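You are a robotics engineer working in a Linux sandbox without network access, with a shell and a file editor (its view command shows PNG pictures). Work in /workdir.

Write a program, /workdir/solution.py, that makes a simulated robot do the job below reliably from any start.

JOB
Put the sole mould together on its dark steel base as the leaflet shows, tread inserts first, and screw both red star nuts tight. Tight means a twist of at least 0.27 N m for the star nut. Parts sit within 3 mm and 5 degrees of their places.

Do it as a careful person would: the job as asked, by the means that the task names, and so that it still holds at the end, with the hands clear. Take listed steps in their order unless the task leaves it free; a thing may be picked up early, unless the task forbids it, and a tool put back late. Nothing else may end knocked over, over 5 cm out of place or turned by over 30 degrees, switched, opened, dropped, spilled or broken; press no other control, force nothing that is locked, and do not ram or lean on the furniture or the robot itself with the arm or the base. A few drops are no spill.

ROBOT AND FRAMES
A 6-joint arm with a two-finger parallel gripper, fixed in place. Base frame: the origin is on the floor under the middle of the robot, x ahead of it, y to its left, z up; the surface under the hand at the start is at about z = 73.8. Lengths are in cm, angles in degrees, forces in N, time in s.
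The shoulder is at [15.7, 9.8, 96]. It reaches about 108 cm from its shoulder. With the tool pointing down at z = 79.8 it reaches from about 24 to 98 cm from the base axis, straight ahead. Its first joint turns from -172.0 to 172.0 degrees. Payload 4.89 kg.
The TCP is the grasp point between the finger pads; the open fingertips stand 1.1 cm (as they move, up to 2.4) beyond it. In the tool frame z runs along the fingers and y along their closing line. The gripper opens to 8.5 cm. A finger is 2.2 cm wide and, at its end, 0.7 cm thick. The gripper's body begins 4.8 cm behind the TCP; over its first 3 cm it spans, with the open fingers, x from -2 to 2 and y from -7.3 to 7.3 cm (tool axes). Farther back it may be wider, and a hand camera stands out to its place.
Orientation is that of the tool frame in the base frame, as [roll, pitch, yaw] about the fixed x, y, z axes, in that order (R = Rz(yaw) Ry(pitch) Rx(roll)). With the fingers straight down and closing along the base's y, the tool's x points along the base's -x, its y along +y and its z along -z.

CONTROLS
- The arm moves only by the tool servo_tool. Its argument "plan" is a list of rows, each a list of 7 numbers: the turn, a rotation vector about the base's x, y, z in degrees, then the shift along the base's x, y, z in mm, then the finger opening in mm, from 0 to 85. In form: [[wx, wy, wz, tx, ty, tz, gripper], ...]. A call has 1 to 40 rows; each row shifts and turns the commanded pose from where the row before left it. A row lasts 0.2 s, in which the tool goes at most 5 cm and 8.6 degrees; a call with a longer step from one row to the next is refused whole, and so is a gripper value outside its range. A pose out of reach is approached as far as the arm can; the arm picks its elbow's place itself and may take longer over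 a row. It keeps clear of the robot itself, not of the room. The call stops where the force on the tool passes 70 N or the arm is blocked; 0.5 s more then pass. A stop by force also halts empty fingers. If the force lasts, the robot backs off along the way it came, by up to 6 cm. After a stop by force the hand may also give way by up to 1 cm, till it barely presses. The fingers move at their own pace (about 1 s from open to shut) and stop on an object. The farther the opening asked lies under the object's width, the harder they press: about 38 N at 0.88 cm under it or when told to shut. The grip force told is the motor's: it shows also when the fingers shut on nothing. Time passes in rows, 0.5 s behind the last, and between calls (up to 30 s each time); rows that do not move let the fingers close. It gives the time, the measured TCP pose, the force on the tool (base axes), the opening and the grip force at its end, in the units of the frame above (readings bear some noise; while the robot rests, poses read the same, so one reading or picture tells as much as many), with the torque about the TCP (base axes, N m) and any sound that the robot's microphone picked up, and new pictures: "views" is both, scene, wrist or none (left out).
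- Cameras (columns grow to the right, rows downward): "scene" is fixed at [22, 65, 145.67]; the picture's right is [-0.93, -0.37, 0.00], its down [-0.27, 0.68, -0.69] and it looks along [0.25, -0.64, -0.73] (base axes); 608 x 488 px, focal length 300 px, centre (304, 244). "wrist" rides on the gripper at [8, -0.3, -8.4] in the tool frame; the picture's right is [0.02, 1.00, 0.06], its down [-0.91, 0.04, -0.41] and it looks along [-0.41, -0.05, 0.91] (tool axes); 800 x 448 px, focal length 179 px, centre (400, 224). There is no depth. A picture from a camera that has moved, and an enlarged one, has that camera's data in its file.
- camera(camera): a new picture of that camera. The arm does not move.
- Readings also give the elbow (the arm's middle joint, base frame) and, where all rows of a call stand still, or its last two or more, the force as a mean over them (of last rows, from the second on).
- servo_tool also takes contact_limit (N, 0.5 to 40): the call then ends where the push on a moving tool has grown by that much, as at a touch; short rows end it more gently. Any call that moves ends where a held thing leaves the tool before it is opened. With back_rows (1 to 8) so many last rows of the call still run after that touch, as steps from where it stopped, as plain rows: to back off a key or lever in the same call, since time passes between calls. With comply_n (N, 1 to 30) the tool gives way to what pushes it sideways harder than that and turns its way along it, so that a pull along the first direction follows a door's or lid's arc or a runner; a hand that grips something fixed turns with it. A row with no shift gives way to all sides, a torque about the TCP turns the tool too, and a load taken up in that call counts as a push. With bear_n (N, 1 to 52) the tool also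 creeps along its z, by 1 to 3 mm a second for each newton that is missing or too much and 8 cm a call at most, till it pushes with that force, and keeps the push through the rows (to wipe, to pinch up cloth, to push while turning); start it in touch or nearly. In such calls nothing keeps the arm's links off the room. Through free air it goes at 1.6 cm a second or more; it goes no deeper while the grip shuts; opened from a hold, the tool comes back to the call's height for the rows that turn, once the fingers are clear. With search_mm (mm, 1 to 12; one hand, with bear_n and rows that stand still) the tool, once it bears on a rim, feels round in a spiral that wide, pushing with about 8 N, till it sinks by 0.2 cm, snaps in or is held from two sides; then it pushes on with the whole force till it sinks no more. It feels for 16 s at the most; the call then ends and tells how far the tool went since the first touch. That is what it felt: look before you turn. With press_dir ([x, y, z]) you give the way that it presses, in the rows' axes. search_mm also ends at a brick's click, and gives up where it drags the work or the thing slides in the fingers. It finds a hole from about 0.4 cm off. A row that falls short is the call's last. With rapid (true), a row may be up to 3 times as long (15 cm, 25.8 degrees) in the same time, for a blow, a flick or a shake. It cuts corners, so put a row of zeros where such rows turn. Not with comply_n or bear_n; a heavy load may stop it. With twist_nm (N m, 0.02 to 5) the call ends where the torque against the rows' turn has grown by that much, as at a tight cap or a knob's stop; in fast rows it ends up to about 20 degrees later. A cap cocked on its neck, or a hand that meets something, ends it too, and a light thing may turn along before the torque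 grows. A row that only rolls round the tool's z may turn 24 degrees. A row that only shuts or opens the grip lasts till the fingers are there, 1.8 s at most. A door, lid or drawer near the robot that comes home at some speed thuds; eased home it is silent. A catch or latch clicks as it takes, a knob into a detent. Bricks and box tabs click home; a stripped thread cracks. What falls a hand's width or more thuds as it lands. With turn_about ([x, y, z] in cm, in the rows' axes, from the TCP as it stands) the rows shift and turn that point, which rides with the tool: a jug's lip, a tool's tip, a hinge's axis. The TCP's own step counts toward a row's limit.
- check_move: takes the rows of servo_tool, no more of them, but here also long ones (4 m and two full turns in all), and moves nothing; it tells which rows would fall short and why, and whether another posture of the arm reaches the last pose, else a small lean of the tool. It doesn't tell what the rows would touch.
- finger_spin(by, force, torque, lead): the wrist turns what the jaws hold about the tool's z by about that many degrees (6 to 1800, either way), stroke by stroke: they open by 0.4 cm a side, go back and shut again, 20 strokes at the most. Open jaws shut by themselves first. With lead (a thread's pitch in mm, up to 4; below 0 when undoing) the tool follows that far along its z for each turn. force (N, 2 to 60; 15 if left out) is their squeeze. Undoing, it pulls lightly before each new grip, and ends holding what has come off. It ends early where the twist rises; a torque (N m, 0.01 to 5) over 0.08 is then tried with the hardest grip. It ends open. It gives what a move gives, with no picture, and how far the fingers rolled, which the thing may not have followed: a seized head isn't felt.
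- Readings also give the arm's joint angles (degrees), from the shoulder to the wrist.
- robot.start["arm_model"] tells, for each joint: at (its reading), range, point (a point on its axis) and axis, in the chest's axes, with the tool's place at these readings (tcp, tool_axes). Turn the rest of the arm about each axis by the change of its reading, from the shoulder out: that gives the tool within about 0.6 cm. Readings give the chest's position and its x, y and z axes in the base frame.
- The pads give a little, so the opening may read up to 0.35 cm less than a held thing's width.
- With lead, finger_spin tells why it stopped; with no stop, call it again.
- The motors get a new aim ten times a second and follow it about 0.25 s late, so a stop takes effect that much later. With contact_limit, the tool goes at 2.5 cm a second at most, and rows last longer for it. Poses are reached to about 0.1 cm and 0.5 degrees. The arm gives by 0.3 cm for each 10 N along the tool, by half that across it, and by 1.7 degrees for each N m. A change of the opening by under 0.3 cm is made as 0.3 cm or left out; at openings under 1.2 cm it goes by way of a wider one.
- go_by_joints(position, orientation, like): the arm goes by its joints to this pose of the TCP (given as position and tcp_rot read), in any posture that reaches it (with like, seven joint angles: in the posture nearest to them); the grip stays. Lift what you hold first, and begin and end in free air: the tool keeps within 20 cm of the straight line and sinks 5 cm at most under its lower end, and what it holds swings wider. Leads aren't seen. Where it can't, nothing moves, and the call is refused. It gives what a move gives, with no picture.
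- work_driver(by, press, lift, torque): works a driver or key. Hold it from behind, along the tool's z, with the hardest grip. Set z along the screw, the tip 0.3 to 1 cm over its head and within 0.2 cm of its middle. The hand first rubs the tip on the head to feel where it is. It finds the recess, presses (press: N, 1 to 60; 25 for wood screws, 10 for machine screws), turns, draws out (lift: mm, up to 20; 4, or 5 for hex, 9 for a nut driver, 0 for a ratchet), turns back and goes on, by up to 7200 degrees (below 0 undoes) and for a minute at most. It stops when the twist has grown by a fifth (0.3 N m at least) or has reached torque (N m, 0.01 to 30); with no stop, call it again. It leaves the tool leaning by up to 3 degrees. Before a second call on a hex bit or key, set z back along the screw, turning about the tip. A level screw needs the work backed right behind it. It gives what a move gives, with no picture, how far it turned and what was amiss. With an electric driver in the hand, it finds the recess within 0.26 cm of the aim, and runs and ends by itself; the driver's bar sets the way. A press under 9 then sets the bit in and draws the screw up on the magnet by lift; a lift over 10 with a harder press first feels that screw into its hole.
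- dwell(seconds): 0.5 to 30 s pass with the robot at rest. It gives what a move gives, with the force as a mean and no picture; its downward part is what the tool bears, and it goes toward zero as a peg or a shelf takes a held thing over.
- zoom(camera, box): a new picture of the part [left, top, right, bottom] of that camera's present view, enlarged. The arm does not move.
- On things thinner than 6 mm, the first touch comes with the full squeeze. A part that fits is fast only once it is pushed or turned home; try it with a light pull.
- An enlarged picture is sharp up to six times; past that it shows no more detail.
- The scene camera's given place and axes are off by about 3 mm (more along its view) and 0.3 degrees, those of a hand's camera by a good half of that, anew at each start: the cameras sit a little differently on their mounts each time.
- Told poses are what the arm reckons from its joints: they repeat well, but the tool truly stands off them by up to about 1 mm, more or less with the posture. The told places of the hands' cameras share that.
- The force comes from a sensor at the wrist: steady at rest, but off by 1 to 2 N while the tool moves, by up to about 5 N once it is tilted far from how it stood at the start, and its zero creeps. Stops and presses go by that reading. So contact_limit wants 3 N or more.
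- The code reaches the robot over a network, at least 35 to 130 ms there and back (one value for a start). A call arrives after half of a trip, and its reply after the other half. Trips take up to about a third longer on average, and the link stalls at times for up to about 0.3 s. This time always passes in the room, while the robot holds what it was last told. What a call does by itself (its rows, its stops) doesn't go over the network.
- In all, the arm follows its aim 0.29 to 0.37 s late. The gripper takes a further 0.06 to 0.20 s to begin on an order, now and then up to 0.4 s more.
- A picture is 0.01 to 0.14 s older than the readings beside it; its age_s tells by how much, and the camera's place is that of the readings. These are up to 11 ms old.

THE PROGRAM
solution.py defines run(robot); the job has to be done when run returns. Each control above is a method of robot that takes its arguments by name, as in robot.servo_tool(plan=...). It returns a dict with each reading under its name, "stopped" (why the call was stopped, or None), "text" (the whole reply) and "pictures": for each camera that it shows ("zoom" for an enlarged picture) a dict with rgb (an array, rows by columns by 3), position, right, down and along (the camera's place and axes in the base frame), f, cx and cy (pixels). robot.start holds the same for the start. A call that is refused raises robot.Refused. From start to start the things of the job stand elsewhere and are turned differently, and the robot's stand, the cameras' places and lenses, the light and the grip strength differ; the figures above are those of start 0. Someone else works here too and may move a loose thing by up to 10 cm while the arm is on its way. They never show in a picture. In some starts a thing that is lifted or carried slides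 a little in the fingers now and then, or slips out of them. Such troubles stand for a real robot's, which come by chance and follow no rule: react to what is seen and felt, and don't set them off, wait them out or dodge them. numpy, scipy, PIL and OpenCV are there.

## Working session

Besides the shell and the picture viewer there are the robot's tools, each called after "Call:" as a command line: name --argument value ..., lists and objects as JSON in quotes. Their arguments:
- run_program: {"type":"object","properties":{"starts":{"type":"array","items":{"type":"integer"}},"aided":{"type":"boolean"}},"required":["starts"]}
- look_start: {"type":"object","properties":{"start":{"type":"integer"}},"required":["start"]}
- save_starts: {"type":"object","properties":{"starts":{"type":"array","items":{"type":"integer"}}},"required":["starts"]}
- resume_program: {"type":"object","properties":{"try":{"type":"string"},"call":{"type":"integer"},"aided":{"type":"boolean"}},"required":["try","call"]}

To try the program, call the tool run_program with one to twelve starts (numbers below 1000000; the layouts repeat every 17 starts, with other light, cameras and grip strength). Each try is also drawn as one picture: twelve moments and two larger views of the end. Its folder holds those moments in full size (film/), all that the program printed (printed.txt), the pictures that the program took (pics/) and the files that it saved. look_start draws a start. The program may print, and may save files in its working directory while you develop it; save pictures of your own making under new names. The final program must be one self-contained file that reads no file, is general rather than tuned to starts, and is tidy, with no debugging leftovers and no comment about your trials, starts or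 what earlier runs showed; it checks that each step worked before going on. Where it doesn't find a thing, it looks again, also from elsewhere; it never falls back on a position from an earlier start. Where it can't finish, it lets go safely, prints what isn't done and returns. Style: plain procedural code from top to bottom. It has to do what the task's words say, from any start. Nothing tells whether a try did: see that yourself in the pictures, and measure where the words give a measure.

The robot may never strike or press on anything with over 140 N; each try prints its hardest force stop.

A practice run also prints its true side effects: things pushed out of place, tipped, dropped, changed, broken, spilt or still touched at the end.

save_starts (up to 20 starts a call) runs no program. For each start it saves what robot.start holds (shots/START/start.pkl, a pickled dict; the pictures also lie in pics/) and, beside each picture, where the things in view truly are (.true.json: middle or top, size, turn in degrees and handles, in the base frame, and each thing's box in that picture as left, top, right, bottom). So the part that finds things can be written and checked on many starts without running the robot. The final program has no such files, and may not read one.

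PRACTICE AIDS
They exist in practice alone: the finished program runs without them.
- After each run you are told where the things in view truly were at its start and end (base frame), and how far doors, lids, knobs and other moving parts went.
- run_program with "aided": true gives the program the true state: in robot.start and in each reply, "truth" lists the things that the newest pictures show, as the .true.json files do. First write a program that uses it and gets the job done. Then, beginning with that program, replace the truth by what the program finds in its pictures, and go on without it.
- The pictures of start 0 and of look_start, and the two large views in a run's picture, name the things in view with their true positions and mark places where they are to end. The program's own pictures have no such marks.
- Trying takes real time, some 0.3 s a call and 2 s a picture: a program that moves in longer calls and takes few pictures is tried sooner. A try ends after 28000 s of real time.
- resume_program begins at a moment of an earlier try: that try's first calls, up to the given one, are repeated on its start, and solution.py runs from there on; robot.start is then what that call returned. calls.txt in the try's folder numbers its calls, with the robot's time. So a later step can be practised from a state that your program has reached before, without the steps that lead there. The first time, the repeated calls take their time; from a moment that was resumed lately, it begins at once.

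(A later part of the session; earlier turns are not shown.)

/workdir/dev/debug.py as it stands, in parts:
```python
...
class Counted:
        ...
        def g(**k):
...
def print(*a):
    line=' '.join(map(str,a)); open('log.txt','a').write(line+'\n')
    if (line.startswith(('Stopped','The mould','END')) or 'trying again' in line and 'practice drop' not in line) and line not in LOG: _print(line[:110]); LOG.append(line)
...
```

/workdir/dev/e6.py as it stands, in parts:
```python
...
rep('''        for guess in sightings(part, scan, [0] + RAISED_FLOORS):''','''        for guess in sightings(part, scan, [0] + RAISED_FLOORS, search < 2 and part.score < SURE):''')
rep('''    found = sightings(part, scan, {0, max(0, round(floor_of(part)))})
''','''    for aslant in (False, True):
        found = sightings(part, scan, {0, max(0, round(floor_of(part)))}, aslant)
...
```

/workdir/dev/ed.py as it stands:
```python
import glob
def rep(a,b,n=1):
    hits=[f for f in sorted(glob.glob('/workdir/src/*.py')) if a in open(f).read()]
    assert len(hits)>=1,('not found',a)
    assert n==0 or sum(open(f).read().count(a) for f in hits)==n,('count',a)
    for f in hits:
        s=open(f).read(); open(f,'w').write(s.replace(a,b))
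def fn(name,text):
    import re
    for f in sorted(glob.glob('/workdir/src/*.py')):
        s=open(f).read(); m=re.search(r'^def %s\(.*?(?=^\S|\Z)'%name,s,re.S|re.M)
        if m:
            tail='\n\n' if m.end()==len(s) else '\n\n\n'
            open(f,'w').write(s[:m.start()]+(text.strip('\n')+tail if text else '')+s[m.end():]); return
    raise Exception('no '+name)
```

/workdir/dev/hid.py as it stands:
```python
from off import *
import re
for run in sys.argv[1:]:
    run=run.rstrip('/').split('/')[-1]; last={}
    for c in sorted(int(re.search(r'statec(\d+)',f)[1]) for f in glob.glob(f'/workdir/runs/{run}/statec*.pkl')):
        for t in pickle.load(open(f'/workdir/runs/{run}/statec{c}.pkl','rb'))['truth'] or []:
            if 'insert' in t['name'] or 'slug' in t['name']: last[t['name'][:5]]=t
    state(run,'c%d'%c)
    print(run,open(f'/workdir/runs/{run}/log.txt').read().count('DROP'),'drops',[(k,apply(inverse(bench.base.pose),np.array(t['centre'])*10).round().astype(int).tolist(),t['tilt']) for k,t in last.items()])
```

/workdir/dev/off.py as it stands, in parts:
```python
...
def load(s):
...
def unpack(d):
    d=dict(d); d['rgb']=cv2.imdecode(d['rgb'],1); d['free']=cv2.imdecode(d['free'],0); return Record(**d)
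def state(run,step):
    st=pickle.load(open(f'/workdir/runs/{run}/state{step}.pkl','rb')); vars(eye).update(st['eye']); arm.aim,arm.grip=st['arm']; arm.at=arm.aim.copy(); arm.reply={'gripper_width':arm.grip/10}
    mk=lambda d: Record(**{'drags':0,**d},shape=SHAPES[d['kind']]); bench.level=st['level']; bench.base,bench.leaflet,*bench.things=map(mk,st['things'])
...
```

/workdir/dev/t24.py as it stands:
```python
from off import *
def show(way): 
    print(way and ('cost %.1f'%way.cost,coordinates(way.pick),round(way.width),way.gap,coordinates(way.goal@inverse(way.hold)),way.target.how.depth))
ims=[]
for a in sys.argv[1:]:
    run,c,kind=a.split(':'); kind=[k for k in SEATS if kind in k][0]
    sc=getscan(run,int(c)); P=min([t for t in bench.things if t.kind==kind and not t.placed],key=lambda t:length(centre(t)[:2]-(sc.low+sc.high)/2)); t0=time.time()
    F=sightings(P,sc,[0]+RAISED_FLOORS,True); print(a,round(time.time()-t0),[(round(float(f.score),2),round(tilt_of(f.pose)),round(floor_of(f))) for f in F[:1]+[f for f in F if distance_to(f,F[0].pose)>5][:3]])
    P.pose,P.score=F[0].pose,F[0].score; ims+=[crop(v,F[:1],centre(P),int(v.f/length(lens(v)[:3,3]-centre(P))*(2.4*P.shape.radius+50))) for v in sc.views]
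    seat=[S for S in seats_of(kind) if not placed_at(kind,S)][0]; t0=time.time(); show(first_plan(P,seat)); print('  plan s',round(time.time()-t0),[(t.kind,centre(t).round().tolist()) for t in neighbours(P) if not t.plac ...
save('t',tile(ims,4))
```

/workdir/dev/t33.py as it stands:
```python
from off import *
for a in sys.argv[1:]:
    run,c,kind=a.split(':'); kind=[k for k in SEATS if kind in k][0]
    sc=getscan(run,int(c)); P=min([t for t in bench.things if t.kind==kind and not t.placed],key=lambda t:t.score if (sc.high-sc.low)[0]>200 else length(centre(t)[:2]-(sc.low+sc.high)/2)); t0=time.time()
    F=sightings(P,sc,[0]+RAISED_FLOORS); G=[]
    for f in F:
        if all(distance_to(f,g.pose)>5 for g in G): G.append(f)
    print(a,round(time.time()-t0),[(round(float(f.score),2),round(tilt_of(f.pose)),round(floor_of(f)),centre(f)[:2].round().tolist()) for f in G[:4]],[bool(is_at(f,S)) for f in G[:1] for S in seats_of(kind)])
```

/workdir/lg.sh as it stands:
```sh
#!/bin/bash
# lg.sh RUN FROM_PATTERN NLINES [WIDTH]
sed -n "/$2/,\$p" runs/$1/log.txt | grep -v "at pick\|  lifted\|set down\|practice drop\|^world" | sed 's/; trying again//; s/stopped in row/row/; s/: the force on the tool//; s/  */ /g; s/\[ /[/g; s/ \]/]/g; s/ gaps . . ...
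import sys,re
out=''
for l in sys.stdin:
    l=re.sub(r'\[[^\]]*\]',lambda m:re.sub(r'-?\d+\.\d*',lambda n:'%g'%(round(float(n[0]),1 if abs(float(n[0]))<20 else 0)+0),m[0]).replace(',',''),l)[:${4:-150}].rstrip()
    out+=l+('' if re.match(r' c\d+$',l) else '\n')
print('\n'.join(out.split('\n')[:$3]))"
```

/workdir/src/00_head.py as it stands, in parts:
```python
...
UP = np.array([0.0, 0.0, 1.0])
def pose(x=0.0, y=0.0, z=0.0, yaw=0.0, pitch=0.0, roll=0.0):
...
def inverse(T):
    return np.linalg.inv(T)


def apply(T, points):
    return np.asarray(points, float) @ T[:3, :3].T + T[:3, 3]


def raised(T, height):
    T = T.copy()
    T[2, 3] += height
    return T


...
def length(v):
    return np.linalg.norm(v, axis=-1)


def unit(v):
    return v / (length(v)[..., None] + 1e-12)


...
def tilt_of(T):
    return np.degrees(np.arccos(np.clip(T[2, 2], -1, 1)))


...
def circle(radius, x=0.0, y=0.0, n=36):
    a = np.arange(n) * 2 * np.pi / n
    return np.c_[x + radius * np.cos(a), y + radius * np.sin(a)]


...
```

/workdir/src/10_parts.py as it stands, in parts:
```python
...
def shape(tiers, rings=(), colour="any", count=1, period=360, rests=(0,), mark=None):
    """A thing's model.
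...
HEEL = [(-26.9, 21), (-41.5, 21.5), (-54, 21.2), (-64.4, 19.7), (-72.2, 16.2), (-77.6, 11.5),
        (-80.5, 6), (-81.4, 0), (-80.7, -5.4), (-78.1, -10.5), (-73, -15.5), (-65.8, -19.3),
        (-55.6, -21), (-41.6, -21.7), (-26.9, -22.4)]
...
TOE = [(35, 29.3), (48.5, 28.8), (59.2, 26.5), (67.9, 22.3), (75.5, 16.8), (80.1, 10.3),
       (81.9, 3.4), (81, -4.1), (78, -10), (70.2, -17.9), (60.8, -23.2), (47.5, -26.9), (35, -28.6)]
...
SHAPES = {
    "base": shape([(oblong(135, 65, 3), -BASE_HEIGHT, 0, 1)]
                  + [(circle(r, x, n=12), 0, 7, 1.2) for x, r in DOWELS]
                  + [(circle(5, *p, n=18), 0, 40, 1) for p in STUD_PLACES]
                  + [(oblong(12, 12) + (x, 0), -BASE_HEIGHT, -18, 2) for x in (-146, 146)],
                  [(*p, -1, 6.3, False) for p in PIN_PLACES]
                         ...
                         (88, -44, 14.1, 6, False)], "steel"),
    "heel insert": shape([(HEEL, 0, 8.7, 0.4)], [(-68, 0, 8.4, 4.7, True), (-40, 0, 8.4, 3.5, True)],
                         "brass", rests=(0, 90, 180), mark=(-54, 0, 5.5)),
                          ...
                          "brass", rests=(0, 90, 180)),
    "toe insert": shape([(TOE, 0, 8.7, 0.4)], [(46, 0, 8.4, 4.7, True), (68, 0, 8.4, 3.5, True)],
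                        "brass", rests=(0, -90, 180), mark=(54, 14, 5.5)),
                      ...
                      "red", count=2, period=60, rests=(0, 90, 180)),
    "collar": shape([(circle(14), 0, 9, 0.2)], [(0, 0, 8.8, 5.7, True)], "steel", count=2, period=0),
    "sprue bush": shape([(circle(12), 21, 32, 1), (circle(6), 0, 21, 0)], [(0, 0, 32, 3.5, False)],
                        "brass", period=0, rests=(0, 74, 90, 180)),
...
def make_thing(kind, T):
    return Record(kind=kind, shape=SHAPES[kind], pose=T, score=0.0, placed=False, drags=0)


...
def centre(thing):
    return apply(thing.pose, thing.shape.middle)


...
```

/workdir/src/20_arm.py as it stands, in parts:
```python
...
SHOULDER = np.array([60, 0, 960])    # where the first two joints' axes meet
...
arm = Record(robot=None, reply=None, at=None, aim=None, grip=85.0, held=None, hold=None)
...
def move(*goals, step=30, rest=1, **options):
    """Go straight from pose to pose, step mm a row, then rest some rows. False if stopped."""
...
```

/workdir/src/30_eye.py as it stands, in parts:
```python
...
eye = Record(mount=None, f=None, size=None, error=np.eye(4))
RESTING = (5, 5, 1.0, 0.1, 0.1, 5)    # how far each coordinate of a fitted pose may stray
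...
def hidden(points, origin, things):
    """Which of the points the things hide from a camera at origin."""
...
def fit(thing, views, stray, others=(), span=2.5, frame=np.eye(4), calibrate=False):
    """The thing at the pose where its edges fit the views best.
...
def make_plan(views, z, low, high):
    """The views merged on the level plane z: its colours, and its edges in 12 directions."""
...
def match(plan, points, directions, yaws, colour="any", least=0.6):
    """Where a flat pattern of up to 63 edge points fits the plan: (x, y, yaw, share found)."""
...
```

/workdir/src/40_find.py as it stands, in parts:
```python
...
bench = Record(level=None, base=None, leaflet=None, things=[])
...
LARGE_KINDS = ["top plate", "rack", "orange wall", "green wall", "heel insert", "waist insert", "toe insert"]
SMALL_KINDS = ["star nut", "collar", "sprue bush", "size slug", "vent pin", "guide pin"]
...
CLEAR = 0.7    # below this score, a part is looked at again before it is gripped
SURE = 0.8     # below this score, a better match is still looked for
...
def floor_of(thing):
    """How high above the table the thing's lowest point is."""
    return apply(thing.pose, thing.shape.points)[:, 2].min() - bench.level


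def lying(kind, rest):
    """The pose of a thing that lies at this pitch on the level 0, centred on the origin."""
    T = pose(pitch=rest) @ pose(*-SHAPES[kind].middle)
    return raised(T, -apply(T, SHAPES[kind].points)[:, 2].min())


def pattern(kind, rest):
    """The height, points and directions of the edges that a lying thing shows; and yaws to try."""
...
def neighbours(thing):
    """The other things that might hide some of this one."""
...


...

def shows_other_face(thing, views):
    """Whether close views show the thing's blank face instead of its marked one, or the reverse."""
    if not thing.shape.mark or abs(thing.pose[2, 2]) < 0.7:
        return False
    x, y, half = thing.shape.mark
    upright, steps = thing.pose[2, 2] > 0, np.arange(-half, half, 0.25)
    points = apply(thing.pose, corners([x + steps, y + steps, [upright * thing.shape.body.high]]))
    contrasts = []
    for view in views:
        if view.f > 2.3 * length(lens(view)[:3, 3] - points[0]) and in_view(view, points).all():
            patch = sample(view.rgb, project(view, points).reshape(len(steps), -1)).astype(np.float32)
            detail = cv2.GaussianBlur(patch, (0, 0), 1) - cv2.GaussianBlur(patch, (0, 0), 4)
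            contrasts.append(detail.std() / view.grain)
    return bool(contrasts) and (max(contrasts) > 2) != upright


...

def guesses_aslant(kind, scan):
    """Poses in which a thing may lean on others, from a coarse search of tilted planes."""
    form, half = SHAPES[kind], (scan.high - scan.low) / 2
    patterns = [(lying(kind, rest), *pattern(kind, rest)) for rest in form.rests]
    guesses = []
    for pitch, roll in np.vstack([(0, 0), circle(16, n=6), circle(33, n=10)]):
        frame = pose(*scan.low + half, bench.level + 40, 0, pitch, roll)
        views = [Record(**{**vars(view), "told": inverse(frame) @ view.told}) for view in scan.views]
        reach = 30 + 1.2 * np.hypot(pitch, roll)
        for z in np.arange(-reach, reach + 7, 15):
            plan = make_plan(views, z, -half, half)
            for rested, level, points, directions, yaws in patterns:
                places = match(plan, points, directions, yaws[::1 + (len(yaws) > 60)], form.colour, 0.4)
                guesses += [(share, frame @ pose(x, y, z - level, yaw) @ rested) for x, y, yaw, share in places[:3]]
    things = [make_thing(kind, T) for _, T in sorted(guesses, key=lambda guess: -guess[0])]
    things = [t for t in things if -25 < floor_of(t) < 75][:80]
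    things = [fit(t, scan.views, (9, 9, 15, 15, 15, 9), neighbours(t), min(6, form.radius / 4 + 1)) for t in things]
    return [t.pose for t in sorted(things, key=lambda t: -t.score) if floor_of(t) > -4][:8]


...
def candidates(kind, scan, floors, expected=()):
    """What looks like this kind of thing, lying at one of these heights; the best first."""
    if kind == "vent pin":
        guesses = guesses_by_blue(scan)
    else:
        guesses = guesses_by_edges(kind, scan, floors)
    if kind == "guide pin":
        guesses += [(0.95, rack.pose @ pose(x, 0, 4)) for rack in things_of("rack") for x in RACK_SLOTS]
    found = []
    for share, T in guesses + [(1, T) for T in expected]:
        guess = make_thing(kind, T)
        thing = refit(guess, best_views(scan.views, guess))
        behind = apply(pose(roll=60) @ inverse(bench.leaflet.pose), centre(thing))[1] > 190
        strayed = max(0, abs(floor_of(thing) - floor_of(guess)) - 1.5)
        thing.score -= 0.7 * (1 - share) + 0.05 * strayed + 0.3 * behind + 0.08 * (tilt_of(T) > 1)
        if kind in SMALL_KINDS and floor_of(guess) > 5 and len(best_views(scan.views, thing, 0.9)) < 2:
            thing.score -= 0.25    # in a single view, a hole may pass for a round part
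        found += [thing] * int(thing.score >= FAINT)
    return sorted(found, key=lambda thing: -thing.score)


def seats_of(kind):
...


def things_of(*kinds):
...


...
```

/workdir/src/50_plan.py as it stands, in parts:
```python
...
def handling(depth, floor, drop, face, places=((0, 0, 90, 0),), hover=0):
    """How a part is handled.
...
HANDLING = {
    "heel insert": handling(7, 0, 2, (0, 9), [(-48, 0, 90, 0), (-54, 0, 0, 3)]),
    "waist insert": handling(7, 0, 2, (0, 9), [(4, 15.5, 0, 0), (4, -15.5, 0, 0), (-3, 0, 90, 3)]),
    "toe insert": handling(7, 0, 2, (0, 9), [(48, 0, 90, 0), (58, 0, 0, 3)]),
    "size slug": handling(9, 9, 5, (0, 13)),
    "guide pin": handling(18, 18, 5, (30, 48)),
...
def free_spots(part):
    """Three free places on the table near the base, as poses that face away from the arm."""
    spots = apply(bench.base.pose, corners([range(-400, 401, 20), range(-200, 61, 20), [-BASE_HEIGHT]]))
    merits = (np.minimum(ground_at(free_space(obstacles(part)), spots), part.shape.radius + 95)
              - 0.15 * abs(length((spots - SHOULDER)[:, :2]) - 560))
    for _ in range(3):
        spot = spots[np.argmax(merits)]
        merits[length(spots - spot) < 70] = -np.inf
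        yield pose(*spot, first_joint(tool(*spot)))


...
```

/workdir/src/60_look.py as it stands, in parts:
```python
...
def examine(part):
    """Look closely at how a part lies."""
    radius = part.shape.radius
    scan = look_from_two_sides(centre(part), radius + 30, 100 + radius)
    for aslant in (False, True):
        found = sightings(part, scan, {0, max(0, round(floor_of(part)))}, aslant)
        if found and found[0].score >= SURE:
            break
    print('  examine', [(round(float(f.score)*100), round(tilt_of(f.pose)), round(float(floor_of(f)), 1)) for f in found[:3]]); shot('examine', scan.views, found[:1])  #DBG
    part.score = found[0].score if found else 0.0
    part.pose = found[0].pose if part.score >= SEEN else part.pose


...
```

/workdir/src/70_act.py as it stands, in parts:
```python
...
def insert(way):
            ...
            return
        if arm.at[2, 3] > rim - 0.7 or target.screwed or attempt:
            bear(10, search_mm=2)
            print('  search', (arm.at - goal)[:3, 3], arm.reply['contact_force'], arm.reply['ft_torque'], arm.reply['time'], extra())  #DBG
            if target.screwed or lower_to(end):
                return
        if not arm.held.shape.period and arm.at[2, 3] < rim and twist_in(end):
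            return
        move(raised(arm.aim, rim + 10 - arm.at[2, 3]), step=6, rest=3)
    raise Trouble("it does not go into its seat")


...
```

```bash
cd /workdir; cd dev; python hid.py ../runs/024*; cd ..; F='close look 0.[89]\|close look 1'; ./lg.sh 024_start49 "step 1 " 48 130| grep -v "$F"
```

```text
024_start34 8 drops [('toe t', [57, 0, 4], 0), ('waist', [3, -1, 4], 0), ('heel ', [-55, -1, 4], 0), ('coppe', [3, -1, 6], 0)]
024_start35 11 drops [('toe t', [59, 1, 5], 0), ('waist', [4, 0, 5], 0), ('heel ', [-54, 0, 5], 0), ('coppe', [1341, -976, -756], 90)]
024_start38 4 drops [('toe t', [59, 1, 4], 0), ('waist', [4, -1, 4], 0), ('heel ', [-53, 0, 4], 0), ('coppe', [144, 38, -16], 90)]
024_start40 8 drops [('toe t', [58, 0, 4], 0), ('waist', [4, 0, 4], 0), ('heel ', [-54, 0, 4], 0), ('coppe', [4, 0, 6], 0)]
024_start42 8 drops [('toe t', [58, 0, 4], 0), ('waist', [3, 0, 4], 0), ('heel ', [-55, 0, 4], 0), ('coppe', [3, 0, 6], 0)]
024_start49 1 drops [('toe t', [-440, -2, -19], 0), ('waist', [5, -1, 5], 0), ('heel ', [-343, -139, -19], 0), ('coppe', [100, -115, -17], 0)]
== step 1 calls 62 real 171 cpu 39 MB 273
heel insert @ 62 at [915 -386 747] tilt 0 cost 10.2 pick [919 -392 765 -33 -10 0] put [532 309 765 19.7 -10 0]
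 gripped 55.0 of 54.4 89.4 [0.4 0.3 0.6]
 DROP 29 of 34
 c81 c85 examine [(87 0 0.9) (85 0 1.2) (85 0 1.2)]
heel insert @ 85 at [539 266 748] tilt 0 cost 5.3 pick [538 269 767 107 0 0] put [668 -31 790 -93 0 0]
 gripped 44.2 of 43.3 92.9 [-0.4 -0.2 0.5]
 hold 1.0 [-0.3 0.2 -0.3] [0 -0.6 0.5] 44.2
 over [668 -30] [0.2 0 10.9] [-0.7 0.1 0.1] drop 0 [-0.7 -0.1 11] 195.9
 down [669 -30] 9.9 [-0.2 0.4 -1] [-0.1 -0.1 0] row 3 197.2
 search [-0.1 1.4 1.7] [-10 1.8 9.2] [-0.2 0 0.2] 215.1 ['the tool went since the first touch: [0 0.1 0]']
 down [668 -29] 1.6 [-10.2 3.6 13] [-0.2 -0.1 0.2] None 216.3
 hold 0.96 [0.3 -0.1 -0.3] [0 0.6 0] 44.2
 over [668 -30] [-0.1 -0.2 9.5] [-0.4 0.1 -0.4] drop 0 [-0.1 0.7 -0.9] 222.1
 down [668 -30] 2.0 [0.3 0.3 0.5] [-0.1 0 0] row 7 224.2
 search [-0.8 1.6 2] [0.3 -0.9 0.8] [0 0 0] 228.9 ['the tool went since the first touch: [-0.1 0.1 0]', 'row 3: it sank and bears
 down [667 -29] 1.9 [-0.2 -0.2 4.8] [0.1 0.1 0] None 230.2
 hold 0.98 [-0.2 -0.1 -0.1] [0 0.1 0] 44.2
 over [668 -30] [0 0.2 9.6] [-0.2 0.2 0] drop 0.0 [0 0.3 -0.9] 233.4
 down [668 -30] 2.0 [0.4 -0.3 -0.1] [0 0 0] row 7 235.7
 search [-0.3 0.1 2.2] [1.8 6.7 5.5] [-0.1 0.1 -0.1] 253.0 ['the tool went since the first touch: [0 0 0]']
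 down [668 -30] 2.1 [-0.3 0.2 0.5] [0 0 0] row 3 254.2
 hold 0.98 [0.5 0.2 0.2] [0 0 -0.1] 44.2
 over [668 -31] [0 -0.2 10.5] [-0.6 0.1 0.4] drop 0 [0.8 -0.4 7.9] 260.9
 down [668 -30] 9.4 [0.1 0 -0.9] [0 0 0] row 3 262.0
 search [-0.6 1.8 1.7] [1.3 -2.9 6.6] [0.1 -0.1 0] 279.9 ['the tool went since the first touch: [-0.1 0.1 0]']
 down [667 -29] 1.7 [1 0.2 0.4] [-0.1 0.1 0] row 3 281.1
heel insert: it does not go into its seat
 c141 c145 examine [(81 0 1) (79 0 1.3) (79 0 1.3)]
heel insert @ 145 at [539 267 748] tilt 0 cost 5.3 pick [538 270 767 108 0 0] put [668 -31 790 -93 0 0]
 gripped 44.2 of 43.3 92.5 [-0.1 0.1 0.7]
 hold 0.99 [-0.1 0 -0.1] [0 -0.4 0.7] 44.2
 over [668 -31] [-0.1 0.2 9.4] [-0.3 0 -0.3] drop 0 [-0.3 0.1 -0.9] 346.7
 down [668 -30] 7.3 [-0.1 0.2 -0.7] [0 0 0] row 4 348.1
 search [-0.2 0.8 1.9] [-2.1 0.4 9.4] [0.1 -0.3 0] 365.7 ['the tool went since the first touch: [0 0 0]']
 down [668 -30] 1.9 [-0.1 0.6 0.3] [0 0 0] row 3 367.1
 hold 0.99 [-0.1 0.2 0.1] [0 0.2 -0.1] 44.2
 over [668 -30] [0.7 0.1 9.5] [0 -0.1 0] drop 0 [0.1 -0.5 -1.2] 373.8
 down [668 -30] 1.7 [-0.6 1.6 5.2] [-0.1 0.1 0] None 375.6
 search [-1.2 1.3 2] [1 0.4 0.6] [0 0 0] 381.7 ['the tool went since the first touch: [-0.1 0.1 0]', 'row 3: it sank and bears aga
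 down [667 -29] 1.9 [-0.8 0.2 4.7] [0 0.1 0] None 383.0
 hold 0.95 [0 -0.1 -0.1] [0 0 0.1] 44.2
 over [668 -30] [0 -0.2 9.2] [-0.3 0.1 0.1] drop 0 [-0.5 0.4 -1] 387.9
 down [668 -30] 1.8 [0.2 1 3.4] [0 0.1 0] None 389.8
 search [-0.9 1.9 1.9] [3 -15.2 5.5] [-0.1 0 0.1] 406.7 ['the tool went since the first touch: [-0.1 0.1 0]']
```

```bash
cd /workdir && F='^ over\|^ after\|^ down\|close look 0.[89]\|close look 1\|gripped.* [3-9][0-9]\.[0-9] \[\|hold 0.[89]\|hold 1'; ./lg.sh 024_start35 "^size slug" 22 120| grep -v "$F"; echo; ./lg.sh 024_start38 "^size slug" 34 120| grep -v "$F"; echo; ./lg.sh 024_start40 "^size slug" 400 120| grep -v "$F" | sed '/step 4/,$d' | head -50; grep -h "  search" runs/024_start{38,40,42}/log.txt | cut -c1-36 | tr '\n' ' '
```

```text
size slug @ 173 at [416 347 745] tilt 0 cost 5.1 pick [416 347 768 30 0 0] put [576 -107 792 -27 0 0]
 DROP 8 of 19
 c192 c196 examine [(83 93 0.6) (48 0 -0.1) (48 0 0.9)]
size slug @ 196 at [479 165 747] tilt 93 cost 3.7 pick [479 165 770 86 0 0] put [391 -491 769 -69 -2.7 2.5]
 !! stopped 206 row 17: the held thing left the tool
 !! 208 heard: thud, thud, thud, thud
size slug: the arm was stopped on its way: row 17: the held thing left the tool
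 c213 c217 c221 examine [(57 3 24)]
 c225 examine []
 c229 examine [(56 2 25)]
 c233 examine [(59 2 24)]
 c237 examine []
 c241 examine []
 c262 c266 examine []
 c270 examine [(50 26 -1.6) (46 12 -0.3)]
 c291 c295 examine [(52 15 -0.2) (47 25 -1.8)]
 c299 examine [(52 16 0.1) (51 29 -1.2)]
 c303 examine []

size slug @ 210 at [581 -329 747] tilt 0 cost 5.2 pick [581 -329 770 -46 0 0] put [596 -124 794 -22 0 0]
 DROP 10 of 10
 c228 c232 examine [(84 92 24) (83 91 24) (80 92 24)]
size slug @ 232 at [595 -124 772] tilt 92 cost 12.2 pick [595 -124 798 -95 0 0] put [525 -374 774 -82 0.5 2]
 c254 examine [(85 89 -0.4) (77 88 -0.7) (54 0 -0.3)]
size slug @ 254 at [526 -373 748] tilt 89 cost 21.5 pick [543 -371 766 7.5 53 0] put [515 -360 765 -52 -36 0]
 gripped 15.6 of 16.0 28.4 [-1.5 2.4 1.3]
size slug @ 269 at [527 -375 747] tilt 0 cost 5.2 pick [528 -376 770 -52 0 0] put [598 -125 794 -22 0 0]
size slug: it is no longer where it was
size slug @ 272 at [526 -374 747] tilt 180 cost 19.6 pick [517 -365 768 -45 -37 0] put [539 -390 762 -52 53 0]
 c296 examine [(82 91 0) (78 88 -0.2) (59 0 0.1)]
 c300 examine [(81 90 -0.4) (81 88 -0.4) (54 0 0.1)]
size slug @ 300 at [529 -374 748] tilt 90 cost 19.6 pick [519 -363 768 -52 -37 0] put [538 -389 762 -52 53 0]
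 gripped 15.9 of 16.0 28.7 [0.9 1.3 -2.2]

size slug @ 240 at [751 270 757] tilt 0 cost 5.4 pick [751 270 779 45 0 0] put [632 69 803 -12.3 0 0]
 DROP 9 of 10
 c257 c261 examine [(59 0 24) (57 0 28) (54 8 25)]
 c265 examine [(57 0 24) (54 10 33) (51 0 28)]
 c269 examine [(57 0 24) (53 10 33) (49 0 28)]
 c273 c277 examine [(57 0 24) (55 0 24) (46 2 26)]
 c281 examine [(51 8 48) (51 0 24) (50 31 30)]
 c285 examine [(55 0 24) (53 9 48) (52 8 49)]
 c306 c310 examine [(53 1 26) (52 0 24) (48 103 23)]
 c314 examine [(61 0 24) (50 1 26) (41 93 25)]
 c318 examine [(57 0 24) (55 0 32) (50 1 26)]
 c339 c343 examine [(52 0 24) (50 19 70) (48 1 26)]
 c347 examine [(56 0 32) (55 0 24) (48 0 36)]
 c351 examine [(62 53 19.9) (42 0 24) (42 94 23)]
 c372 c376 examine [(75 21 14.5) (74 25 14.7) (74 21 14.6)]
guide pin @ 376 at [758 474 780] tilt 0 cost 16.8 pick [740 478 809 -12.3 -37 0] put [525 359 773 24 53 0]
 c396 c400 examine [(77 26 15.1) (75 23 15.1) (75 25 15.1)]
guide pin @ 400 at [760 424 780] tilt 0 cost 16.7 pick [742 419 811 18.2 -37 0] put [438 461 774 38 53 0]
 c424 c428 examine [(70 18 11.5) (57 21 11.3) (49 15 10.3)]
orange wall @ 428 at [676 450 757] tilt 0 cost 3.5 pick [672 462 775 -61 0 0] put [424 9.9 775 -20 0 0]
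 hold 0.71 [-0.2 -0.2 -0.3] [0 0.2 -0.1] 33.7
 c449 examine [(56 17 10.9) (51 14 10.5) (42 30 9)]
 c453 c457 examine [(65 18 11.1) (56 13 11.3) (48 16 10.4)]
 c461 examine [(56 14 11.6) (53 14 9.9) (46 20 11.2)]
 c465 examine [(58 14 11.4) (52 14 10.4) (41 16 10)]
 c469 c473 examine [(63 17 10.8) (58 15 11.5) (48 164 9.4)]
 c477 examine [(51 16 10.1) (51 164 9.6) (49 16 10.1)]
 c481 examine [(55 17 10.6) (54 2 12.3) (45 15 10.2)]
 c502 c506 examine [(44 26 1.4)]
 c510 examine []
 c514 examine [(52 0 24) (51 1 26) (46 29 70)]
 c535 c539 examine [(52 0 24) (49 1 26) (47 0 24)]
 c543 examine [(49 0 24) (48 20 70) (47 24 69)]
 c547 examine [(49 0 24) (44 0 28) (44 97 23)]
 c568 c572 examine [(51 17 11.1) (36 0 24)]
 c576 examine [(56 0 32) (53 0 24) (50 0 36)]
 c580 examine [(58 14 11.3) (35 0 24)]
size slug: there is no room to grip it
 c584 examine [(60 19 10.7) (59 17 11.2) (53 11 11.9)]
 c588 c592 examine [(53 19 11.3) (53 13 10.4) (50 12 10.7)]
 c596 examine [(57 17 10.7) (52 13 10.7) (52 15 10.3)]
 c600 examine [(60 17 11) (59 10 11.6) (46 16 10.1)]
 c604 c608 examine [(52 20 11.1) (41 15 10.1) (39 14 10.1)]
 c612 examine [(55 14 10.7) (44 12 10.5) (42 29 9)]
 c616 examine [(59 14 11.8) (57 16 11.1) (45 14 10.5)]
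 c637 c641 examine [(50 0 24) (43 0 28) (43 15 37)]
 c645 examine [(46 18 7.6) (43 26 1.3)]
 c649 examine [(52 0 24) (48 18 71) (46 2 26)]
 c670 c674 examine [(53 0 24) (47 14 30) (46 19 70)]
 c678 examine [(61 0 24) (48 29 72) (44 25 71)]
  search [0.31 1.41 3.25] [0.1, 2.7,   search [0.07 2.16 3.57] [0.3, 0.2,   search [0.08 3.01 3.71] [-0.1, 0.4   search [-0.77 -1.06  2.62] [0.4, 1   search [ 0.31 -0.4   1.41] [-2.4,    search [-0.42 -0.34  1.92] [0.3, -   search [ 0.24 -1.    0.97] [-8.7,    search [-1.29 -0.95  7.34] [2.9, -   search [ 0.49 -3.64  3.15] [-1.3,    search [ 0.68 -0.59  0.31] [-0.5,    search [ 0.26 -0.15  8.04] [-10.6,   search [-0.1   0.01  8.02] [7.1, -   search [0.11 1.23 0.96] [-0.1, 1.0   search [-0.43  0.75  0.08] [-1.0,    search [-2.48  1.06  4.96] [0.4, -   search [0.7  2.01 4.44] [-0.3, 0.5   search [0.68 1.14 3.53] [-0.3, 0.6   search [-0.31  0.19  0.38] [0.3, 0   search [1.65 0.61 2.06] [0.1, -0.2 
```

```bash
cd /workdir/dev && cat > tr.py <<'EOF'
from off import *
import re
for a in sys.argv[1:]:
    run,kind=a.split(':'); seen=[]; out=[]; state(run,0)
    for c in sorted(int(re.search(r'statec(\d+)',f)[1]) for f in glob.glob(f'/workdir/runs/{run}/statec*.pkl')):
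        for t in pickle.load(open(f'/workdir/runs/{run}/statec{c}.pkl','rb'))['truth'] or []:
            k=(t['centre'],t['tilt'])
            if kind in t['name'] and k not in seen: seen.append(k); out.append('c%d %s b%s t%s'%(c,(np.array(t['centre'])*10).round().astype(int).tolist(),apply(inverse(bench.base.pose),np.array(t['centre'])*10).round().astype(int).tolist(),t['tilt']))
    print(a,'; '.join(out))
EOF
python tr.py 024_start40:slug 024_start38:slug 024_start42:collar 024_start38:orange; cd ..; F='^ over\|^ after\|^ down\|close look 0.[89]\|close look 1\|gripped.* [3-9][0-9]\.[0-9] \[\|hold 0.[89]\|hold 1'; ./lg.sh 024_start38 "calls 300" 24 120| grep -v "$F"; ./lg.sh 024_start38 "^orange" 12 120| grep -v "$F";  ./lg.sh 024_start40 "scan c678" 400 120| grep -v "$F" | sed '/step 4/,$d' | tail -14
```

```text
024_start40:slug c35 [751, 270, 756] b[-191, 129, -18] t0; c257 [631, 69, 785] b[4, -1, 11] t139; c756 [591, -330, 758] b[400, -60, -16] t90; c791 [632, 69, 780] b[4, 0, 6] t0
024_start38:slug c35 [581, -330, 747] b[210, 9, -18] t0; c228 [594, -124, 773] b[4, -2, 8] t90; c254 [526, -374, 749] b[260, -40, -16] t90; c296 [528, -375, 749] b[261, -38, -16] t90; c334 [617, -268, 749] b[144, 38, -16] t90
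024_start42:collar c35 [466, 445, 743] b[-398, -73, -20] t0; c35 [459, 87, 743] b[-41, -97, -20] t0; c763 [469, 101, 743] b[-55, -87, -20] t0; c794 [554, 162, 789] b[-112, 1, 26] t0; c811 [638, -184, 751] b[238, 69, -12] t90
024_start38:orange c35 [439, 99, 748] b[-199, -182, -17] t0; c511 [588, -61, 802] b[-58, -15, 37] t90
size slug @ 300 at [529 -374 748] tilt 90 cost 19.6 pick [519 -363 768 -52 -37 0] put [538 -389 762 -52 53 0]
 gripped 15.9 of 16.0 28.7 [0.9 1.3 -2.2]
size slug @ 318 at [527 -374 747] tilt 0 cost 5.1 pick [527 -374 770 -52 0 0] put [596 -124 794 -22 0 0]
 !! stopped 327 row 7: the held thing left the tool
size slug: the arm was stopped on its way: row 7: the held thing left the tool
 c334 c338 examine [(87 93 -0.9) (74 92 -0.7) (52 0 0.1)]
vent pin @ 338 at [702 -214 769] tilt 0 cost 3.0 pick [702 -214 787 -30 0 0] put [526 -374 773 -52 0 0]
 c358 examine [(84 93 -0.8) (65 88 -0.2) (46 0 0)]
green wall @ 358 at [712 -197 747] tilt 0 cost 3.2 pick [708 -194 765 -88 0 0] put [441 276 766 19.9 0 0]
orange wall @ 494 at [437 108 748] tilt 0 cost 5.5 pick [425 111 768 -5 0 0] put [637 -110 792 -97 0 0]
 DROP 11 of 16
 c511 c515 examine [(39 18 -5.2) (39 18 7.8) (33 17 11.5)]
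 c519 examine [(40 17 13.6) (40 18 6.8) (39 17 12.8)]
 c523 examine [(31 0 36) (31 30 2.2)]
 c527 c531 examine [(36 0 32) (35 0 36) (32 0 28)]
 c552 c556 examine [(39 17 6.2) (39 16 5.6) (30 15 28)]
 c577 c581 examine [(66 1 -0.5) (66 1 -0.6) (66 1 -0.6)]
 c602 c606 examine [(68 1 -0.9) (68 0 -0.7) (68 0 -0.7)]
 c610 examine [(73 1 -0.7) (69 0 -0.5) (43 2 -2)]
 c678 examine [(61 0 24) (48 29 72) (44 25 71)]
 c682 examine [(61 0 24) (55 3 26) (41 92 25)]
 c703 c707 examine []
 c711 examine [(56 16 10.4) (50 22 11) (50 14 11.5)]
 c715 examine [(57 0 32) (51 0 36) (51 1 26)]
size slug: there is no room to grip it
 c719 examine [(53 0 24) (51 0 24) (50 28 69)]
 c723 c727 examine [(52 0 28) (50 0 24) (49 16 25)]
 c731 examine [(78 140 24) (56 0 24) (47 11 39)]
size slug @ 731 at [631 69 784] tilt 140 cost 10.2 pick [631 69 808 1 0 0] put [595 -347 773 -74 50 1.9]
 c756 examine [(83 90 0.1) (74 90 0.1) (48 0 0.2)]
size slug @ 756 at [591 -330 758] tilt 90 cost 19.8 pick [587 -315 778 -74 -37 0] put [605 -343 771 -44 53 0]
size slug @ 771 at [591 -330 756] tilt 0 cost 5.2 pick [591 -330 779 -44 0 0] put [632 69 803 -12.3 0 0]
 c791 examine [(99 0 24) (98 0 24) (80 0 28)]
```

```bash
cd /workdir && for s in 38 40; do grep -B22 "toe insert: it does not" runs/024_start$s/log.txt | grep -v "lifted\|set down\|scan" | cut -c1-135 | grep -A9 "^toe insert t" | sed 's/  */ /g'; echo; done;  grep -B34 "guide pin: it does not" runs/024_start42/log.txt | grep -v "lifted\|set down\|scan" | cut -c1-170 | grep -A13 "^guide pin t" | sed 's/  */ /g'; grep -h '"heel tread insert"' -A14 shots/0/pics/000_scene.true.json | tr -d ' \n' | cut -c1-900 | grep -o '"name":"[a-z]*treadinsert"[^}]*' | cut -c1-150
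```

```text
"name":"toetreadinsert","centre":[72.8,40.5,74.2],"size":[4.7,5.9,0.9],"yaw":-149.0,"tilt":0,"foot_top_z":[73.8,74.7],"box":[146,306,168,327]
"name":"waisttreadinsert","centre":[55.5,34.2,74.2],"size":[5.9,5.9,0.9],"yaw":-34.0,"tilt":0,"foot_top_z":[73.8,74.7],"box":[211,303,239,329]
"name":"heeltreadinsert","centre":[93.9,25.7,74.2],"size":[5.5,4.5,0.9],"yaw":10.0,"tilt":0,"foot_top_z":[73.8,74.7],"box":[123,247,145,261]
```

```bash
cd /workdir && python3 - <<'EOF'
import re
for s,k in((38,'toe insert'),(40,'toe insert'),(42,'guide pin')):
    t=open(f'runs/024_start{s}/log.txt').read(); i=t.index(k+': it does not'); j=t.rindex(k+' t ',0,i); j=t.rindex('\n',0,j-1)
    print('\n'.join(re.sub(' +',' ',l)[:175 if l[:1]!=' ' else 95] for l in t[j:i].split('\n')[:16] if 'lifted' not in l))
EOF
```

```text
 examine [(81, 1, 0.7), (79, 0, 0.8), (77, 0, 0.7)]
toe insert t 227.6 calls 121 at [490.38 -36.93 745.95] tilt 1 cost 7.8 pick [483.85 -39.27 762.2 14.7 -0. 0. ] gaps 6 3 put [ 591.22 -167.7 785.07 -96.7 -0.79 -0.12] depth 7
 close look 0.98 [-0.62 -0.04 0.27] [-0. -0. 0.29]
 at pick [-0.18 0.42 -0.03] [-0.22 0.05 0.11] [-0.2, 0.1, 0.5]
 gripped 58.5 of 57.3 35.4 [-0.2, 0.1, 1.7]
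 hold 0.95 [ 1.75 -0.13 0.05] [0.04 4.57 1.18] 58.5
 over [ 591.15 -168.31] [-0.15 0.11 9.29] [ 0.14 -0.17 -0.18] drop 0.8 [0.8, 2.1, 0.8] 259.9
 down [ 591.1 -167.4] 1.9 [0.4, 5.2, 4.6] [0.16, 0.14, 0.01] None 261.8
 hold 0.95 [ 0.75 -0.13 -0.65] [0.05 0.78 0.28] 58.5
 over [ 591.19 -168.91] [ 0.31 -0.49 10.35] [ 0.13 -0.05 0.13] drop 1.5 [-0.5, 0.3, 4.3] 268.8
 down [ 591.4 -169. ] 8.8 [0.0, 1.0, 0.6] [-0.06, -0.01, 0.01] stopped in row 3: the force on t
 search [0.31 1.41 3.25] [0.1, 2.7, 0.6] [-0.04, -0.02, 0.01] 273.9 ['the tool went since the f
 down [ 591.7 -167.6] 1.7 [-0.1, 1.2, 3.7] [0.01, -0.12, 0.02] None 275.2
 hold 0.98 [ 0.44 -0.18 -0.19] [0. 0.84 0.23] 58.5

 examine [(98, 0, 0.5), (98, 0, 0.6), (31, 0, -0.1)]
toe insert t 256.3 calls 142 at [ 939.61 -239.9 754.88] tilt 0 cost 8.4 pick [ 942.48 -233.57 771.03 60.62 -0. 0. ] gaps 6 3 put [634.6 24.9 794.5 92.73 0. -0. ] depth 7
 close look 0.94 [0.31 0.09 0.11] [ 0. -0. -0.06]
 at pick [-0.09 0.62 -0.46] [0.1 0.18 0.03] [0.0, 0.7, 0.4]
 gripped 58.8 of 57.3 76.1 [0.1, 0.4, 0.2]
 hold 0.97 [ 1.14 -0.22 -0.73] [-0.03 -0.11 -0.51] 58.8
 over [634.39 26.16] [0.11 0.34 9.8 ] [-0.1 0.13 -0.03] drop 0 [0.2, 0.4, -1.6] 283.3
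 down [634.6 25.6] 1.3 [0.8, 0.2, 1.8] [0.0, 0.11, 0.0] None 285.4
 hold 0.92 [-0.39 0.02 -0.02] [ 0.02 -0. 0.41] 58.8
 over [634.37 25.76] [-0.67 -0.76 8.92] [-0.1 0.11 0.06] drop 0 [0.1, 0.4, -2.0] 292.4
 down [633.9 25. ] 1.5 [-0.8, 0.6, 5.4] [0.03, 0.23, 0.0] None 294.3
 search [-0.77 -1.06 2.62] [0.4, 1.3, 0.0] [-0.02, 0.08, 0.01] 306.0 ['the tool went since the 
 down [633.6 24.7] 2.4 [0.4, 0.5, -0.1] [-0.04, 0.09, 0.0] stopped in row 3: the force on the t
 hold 0.95 [-0.03 0.39 -0.37] [-0.02 -0.16 -0.24] 58.8

 examine [(91, 12, 17.3), (44, 2, 9.7), (41, 0, 6.0)]
guide pin t 426.9 calls 226 at [597.74 126.75 782.32] tilt 12 cost 4.1 pick [597.47 129.28 809.61 -76.25 -0. 0. ] gaps 6 6 put [601.71 122.23 798.09 2.71 11.44 1.56] depth 18
 close look 0.91 [-0.12 1.04 0.07] [0.95 0.46 0.09]
 at pick [-0.33 0.39 0.38] [ 0.24 -0.15 -0.35] [-0.4, 0.4, 0.7]
 gripped 11.5 of 12.0 59.2 [-0.9, 0.3, 0.4]
 hold 0.89 [ 3.73 -0.2 3.33] [-0.04 2.61 -0.01] 11.5
 over [605. 122.52] [ 0.4 -0.22 22.22] [0.26 0.69 0.07] drop 0 [-5.5, 0.3, 20.7] 454.2
 down [604.4 122.3] 8.3 [-1.0, 0.2, 0.9] [-0.04, -0.02, 0.01] stopped in row 5: the force on th
 twist 25
 down [603.8 124.5] 6.4 [-2.5, -2.5, 2.1] [-0.06, -0.05, -0.03] stopped in row 4: the force on 
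 twist -25
 down [603.6 120.6] 5.4 [-2.6, 1.1, 0.8] [-0.01, 0.1, 0.03] stopped in row 4: the force on the 
 twist 45
 down [603.8 125.4] 5.9 [-2.7, -2.5, 1.7] [0.02, 0.08, -0.02] stopped in row 3: the force on th
```

```bash
cd /workdir/dev && cat > t31.py <<'EOF'
from off import *
def grow(o,d):
    o=np.array(o,float); s=np.sign(cv2.contourArea(o.astype(np.float32),True)); a=unit(np.roll(o,-1,0)-o); b=np.roll(a,1,0); n=(a+b)[:,::-1]*(1,-1)*s/(1+(a*b).sum(1))[:,None]; return o+d*n
for kind,O,rg in(('heel insert',HEEL,(-68,-40)),('toe insert',TOE,(46,68))):
  S=[]
  for f in sorted(glob.glob(f'/workdir/runs/02[234]*/d*_{kind.replace(" ","")}.pkl')):
    if 'inspect' in f or 'start49' in f or 'after' in f: continue
    state(f.split('/')[3],0); d=pickle.load(open(f,'rb')); t=make_thing(kind,d['things'][0][1]); w=f.split('_')[-2]
    if w=='hold' or abs(floor_of(t))<2 and tilt_of(t.pose)<2: S.append((unpack(d['view']),t.pose,d['error'],w,bench.level))
  print(kind,len(S))
  for dl,h,ch in((0,8.7,.4),(.2,8.7,.4),(.4,8.7,.4),(0,9.2,.4),(.2,9.2,.4),(.2,9,.2),(.2,9,.8),(.4,9,.8)):
    SHAPES[kind]=shape([(grow(O,dl),0,h,ch)],[(rg[0],0,h-.3,4.7,True),(rg[1],0,h-.3,3.5,True)],'brass'); R={}
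    for v,T,e,w,lv in S:
        eye.error=e; bench.level=lv; g=fit(make_thing(kind,T),[v],RESTING,span=1.5); R.setdefault(w,[]).append((g.score,floor_of(g) if w!='hold' else g.pose[2,3]-T[2,3]))
    print(dl,h,ch,{k:np.median(a,0).round(2).tolist() for k,a in R.items()})
EOF
time python t31.py; grep -h -A6 "^toe insert t\|^heel insert t" ../runs/02[234]*/log.txt | grep "^toe insert t\|^heel insert t\|  hold" | awk '/^toe|^heel/{k=$1} /hold/{print k,$0}' | sed 's/  */ /g' | sort | awk 'NR%4==0' | cut -c1-70
```

```text
heel insert 79
0 8.7 0.4 {'pick': [0.96, 0.58], 'examine': [0.94, 0.36], 'hold': [0.98, 0.05]}
0.2 8.7 0.4 {'pick': [0.96, 0.41], 'examine': [0.94, 0.22], 'hold': [0.98, -0.3]}
0.4 8.7 0.4 {'pick': [0.96, 0.23], 'examine': [0.92, -0.01], 'hold': [0.98, -0.62]}
0 9.2 0.4 {'pick': [0.97, 0.42], 'examine': [0.96, 0.38], 'hold': [0.98, -0.26]}
0.2 9.2 0.4 {'pick': [0.96, 0.28], 'examine': [0.95, 0.13], 'hold': [0.98, -0.51]}
0.2 9 0.2 {'pick': [0.97, 0.27], 'examine': [0.95, 0.12], 'hold': [0.98, -0.51]}
0.2 9 0.8 {'pick': [0.95, 0.47], 'examine': [0.93, 0.24], 'hold': [0.99, -0.26]}
0.4 9 0.8 {'pick': [0.94, 0.28], 'examine': [0.9, -0.05], 'hold': [0.98, -0.53]}
toe insert 72
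0 8.7 0.4 {'pick': [0.96, 0.7], 'hold': [0.97, 0.05], 'examine': [0.93, 0.64]}
0.2 8.7 0.4 {'pick': [0.96, 0.27], 'hold': [0.96, -0.33], 'examine': [0.92, 0.43]}
0.4 8.7 0.4 {'pick': [0.93, 0.25], 'hold': [0.94, -0.5], 'examine': [0.87, 0.33]}
0 9.2 0.4 {'pick': [0.96, 0.47], 'hold': [0.97, -0.25], 'examine': [0.95, 0.52]}
0.2 9.2 0.4 {'pick': [0.96, 0.17], 'hold': [0.92, -0.63], 'examine': [0.92, 0.35]}
0.2 9 0.2 {'pick': [0.96, 0.17], 'hold': [0.93, -0.62], 'examine': [0.92, 0.35]}
0.2 9 0.8 {'pick': [0.95, 0.36], 'hold': [0.96, -0.26], 'examine': [0.93, 0.46]}
0.4 9 0.8 {'pick': [0.93, 0.28], 'hold': [0.95, -0.52], 'examine': [0.87, 0.32]}
heel hold 0.95 [-0.25 0.11 -0.3 ] [ 0.02 -1.21 -0.63] 44.0
heel hold 0.98 [-0.11 -0.09 0.05] [ 0.03 -1.37 -0.47] 44.1
heel hold 0.99 [ 0.12 0.14 -0.23] [ 0.02 -0.7 -0.01] 44.2
heel hold 0.99 [ 0.74 -0.05 -0.63] [-0.02 -1.33 0.24] 44.0
heel hold 0.99 [-0.34 0.03 -0.22] [ 0.03 -0.59 0.22] 44.2
heel hold 1.0 [ 0.13 -0.15 -0.1 ] [ 0. -1.06 -0.02] 55.2
heel hold 1.0 [ 1.56 -0. -0.72] [ 0.03 -0.7 0.51] 44.1
toe hold 0.89 [ 0.71 -0.28 -0.57] [ 0.01 -0.59 0.63] 58.8
toe hold 0.93 [0. 0.16 0.13] [-0.02 -1.4 0.21] 58.9
toe hold 0.95 [ 1.75 -0.13 0.05] [0.04 4.57 1.18] 58.5
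toe hold 0.98 [ 2.53 -0.29 0.06] [-0. 7.33 0.97] 58.4
toe hold 0.99 [-0.48 -0.12 -0.11] [ 0.01 -0.5 -0.06] 58.9
real	0m12.496s
user	0m12.441s
sys	0m0.032s
```

```bash
cd /workdir/dev && python - <<'EOF'
from ed import *
rep('(HEEL, 0, 8.7, 0.4)], [(-68, 0, 8.4, 4.7, True), (-40, 0, 8.4, 3.5, True)]','(HEEL, 0, 9.2, 0.4)], [(-68, 0, 9, 4.7, True), (-40, 0, 9, 3.5, True)]')
rep('(TOE, 0, 8.7, 0.4)], [(46, 0, 8.4, 4.7, True), (68, 0, 8.4, 3.5, True)]','(TOE, 0, 9.2, 0.4)], [(46, 0, 9, 4.7, True), (68, 0, 9, 3.5, True)]')
rep('handling(7, 0, 2, (0, 9)','handling(8, 0, 2, (0, 9)',3)
rep('''        move(raised(arm.aim, rim + 10 - arm.at[2, 3]), step=6, rest=3)''','''        if arm.at[2, 3] < rim - depth / 2:
            return    # far enough in to drop home once it is let go
        move(raised(arm.aim, rim + 10 - arm.at[2, 3]), step=6, rest=3)''')
rep('''[(0, 0, 8.8, 5.7, True)], "steel", count=2, period=0),''','''[(0, 0, 8.8, 5.7, True)],
                    "steel", count=2, period=0, rests=(0, 90)),''')
rep('''              - 0.15 * abs(length((spots - SHOULDER)[:, :2]) - 560))''','''              - 0.15 * abs(length((spots - SHOULDER)[:, :2]) - 560) - 0.08 * length(spots - centre(part))
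              + 0.15 * np.minimum(spots[:, 0] - 480, 0))''')
fn('guesses_aslant','''
def roughly_fitted(kind, scan, poses):
    """Things of this kind, fitted from poses that may be well off; the best first."""
    things = [make_thing(kind, T) for T in poses]
    span = min(6, SHAPES[kind].radius / 4 + 1)
    things = [fit(t, scan.views, (9, 9, 15, 15, 15, 9), neighbours(t), span) for t in things]
    return sorted((t for t in things if not is_buried(t)), key=lambda t: -t.score)


def guesses_aslant(kind, scan, hints):
    """Poses in which a thing may lean on others.

    They come from a coarse search of tilted planes; a small part is then also
    turned every way about the best matches and about the things given as hints.
    """
    form, half = SHAPES[kind], (scan.high - scan.low) / 2
    patterns = [(lying(kind, rest), *pattern(kind, rest)) for rest in form.rests]
    guesses = []
    for pitch, roll in np.vstack([(0, 0), circle(16, n=6), circle(33, n=10)]):
        frame = pose(*scan.low + half, bench.level + 40, 0, pitch, roll)
        views = [Record(**{**vars(view), "told": inverse(frame) @ view.told}) for view in scan.views]
        reach = 30 + 1.2 * np.hypot(pitch, roll)
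        for z in np.arange(-reach, reach + 7, 15):
            plan = make_plan(views, z, -half, half)
            for rested, level, points, directions, yaws in patterns:
                places = match(plan, points, directions, yaws[::1 + (len(yaws) > 60)], form.colour, 0.4)
                guesses += [(share, frame @ pose(x, y, z - level, yaw) @ rested) for x, y, yaw, share in places[:3]]
    guesses.sort(key=lambda guess: -guess[0])
    things = roughly_fitted(kind, scan, [T for _, T in guesses if -25 < floor_of(make_thing(kind, T)) < 75][:80])
    if kind in SMALL_KINDS:
        attitudes = product(range(0, 360, 40), (30, 60, 90, 120, 150), range(0, form.period or 1, 30))
        poses = [pose(*centre(t), yaw, pitch) @ pose(*-form.middle, spin)
                 for yaw, pitch, spin in attitudes for t in things[:1] + hints]
        things = things[:4] + roughly_fitted(kind, scan, poses)
    return [t.pose for t in things[:10]]
''')
rep('''def shows_other_face(thing, views):''','''def is_buried(thing):
    """Whether the thing would lie in the table or, if small, in a large thing that has no hole there."""
    middle = centre(thing)
    if thing.kind in SMALL_KINDS and all(length(seat[:2, 3] - middle[:2]) > 5 for seat in seats_of(thing.kind)):
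        if hidden(middle[None], middle + 5000 * UP, [bench.base, *things_of(*LARGE_KINDS)])[0]:
            return True
    return floor_of(thing) < -4


def shows_other_face(thing, views):''')
rep('0.3 * behind','0.3 * (behind or is_buried(thing))')
fn('sightings','''
def sightings(part, scan, floors, aslant=True):
    """What might be this part in a scan, also in or just above one of its seats; the best first."""
    kind = part.kind
    twins = [t for t in things_of(kind) if t is not part and (t.placed or t.score >= CLEAR)]
    poses = [raised(seat, z) for seat in seats_of(kind) for z in range(0, HANDLING[kind].depth + 4, 4)]
    if kind == "size slug":    # it also fits into its hole sideways
        poses += [poses[0] @ pose(yaw=yaw) @ lying(kind, 90) for yaw in range(0, 180, 20)]
        poses += [poses[0] @ lying(kind, 180)]
    for again in (aslant, False):
        found = [thing for thing in candidates(kind, scan, floors, poses + [part.pose])
                 if all(length((centre(thing) - centre(t))[:2]) > 10 for t in twins)]
        if not again or found and found[0].score >= SURE:
            break
        poses += guesses_aslant(kind, scan, found[:1])
    return found
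''')
rep('''    for aslant in (False, True):
        found = sightings(part, scan, {0, max(0, round(floor_of(part)))}, aslant)
        if found and found[0].score >= SURE:
            break
''','''    found = sightings(part, scan, {0, max(0, round(floor_of(part)))})
''')
EOF
sed -i 's/F=sightings(P,sc,\[0\]+RAISED_FLOORS)/F=sightings(P,sc,[0]+RAISED_FLOORS,(sc.high-sc.low)[0]<700)/' t33.py
python t33.py 024_start40:{257,261,265,277,376}:slug & python t33.py 024_start42:811:collar; wait;  python t24.py 024_start42:811:collar 024_start38:358:slug
```

```text
024_start42:811:collar 8 [(0.66, 74, 16, [562.0, -79.0]), (0.63, 107, 16, [562.0, -80.0]), (0.6, 103, 10, [563.0, -79.0]), (0.54, 101, 19, [496.0, 13.0])] [False, False]
024_start40:257:slug 7 [(0.83, 133, 23, [631.0, 69.0]), (0.82, 39, 24, [631.0, 69.0]), (0.6, 24, 71, [625.0, 86.0]), (0.59, 21, 65, [626.0, 83.0])] [False]
024_start40:261:slug 6 [(0.87, 133, 24, [631.0, 69.0]), (0.86, 48, 24, [631.0, 69.0]), (0.59, 0, 24, [633.0, 69.0]), (0.44, 101, 23, [632.0, 68.0])] [False]
024_start40:265:slug 6 [(0.87, 133, 24, [631.0, 69.0]), (0.85, 48, 24, [631.0, 69.0]), (0.57, 0, 24, [633.0, 69.0]), (0.54, 10, 33, [630.0, 70.0])] [False]
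024_start40:277:slug 6 [(0.87, 133, 24, [631.0, 69.0]), (0.86, 48, 24, [631.0, 69.0]), (0.57, 0, 24, [633.0, 69.0]), (0.45, 25, 69, [628.0, 55.0])] [False]
024_start40:376:slug 4 [(0.72, 30, 16, [760.0, 475.0]), (0.57, 12, 27, [756.0, 475.0]), (0.36, 26, 14, [757.0, 477.0])] [False]
024_start42:811:collar 8 [(0.66, 74, 16), (0.63, 107, 16), (0.62, 106, 16), (0.6, 103, 10)]
None
  plan s 14 [('base', [558.0, 50.0, 751.0])]
024_start38:358:slug 0 [(0.84, 93, -1), (0.65, 88, 0), (0.46, 0, 0), (0.4, 90, 1)]
None
  plan s 21 [('base', [596.0, -120.0, 753.0]), ('green wall', [712.0, -197.0, 747.0])]
```

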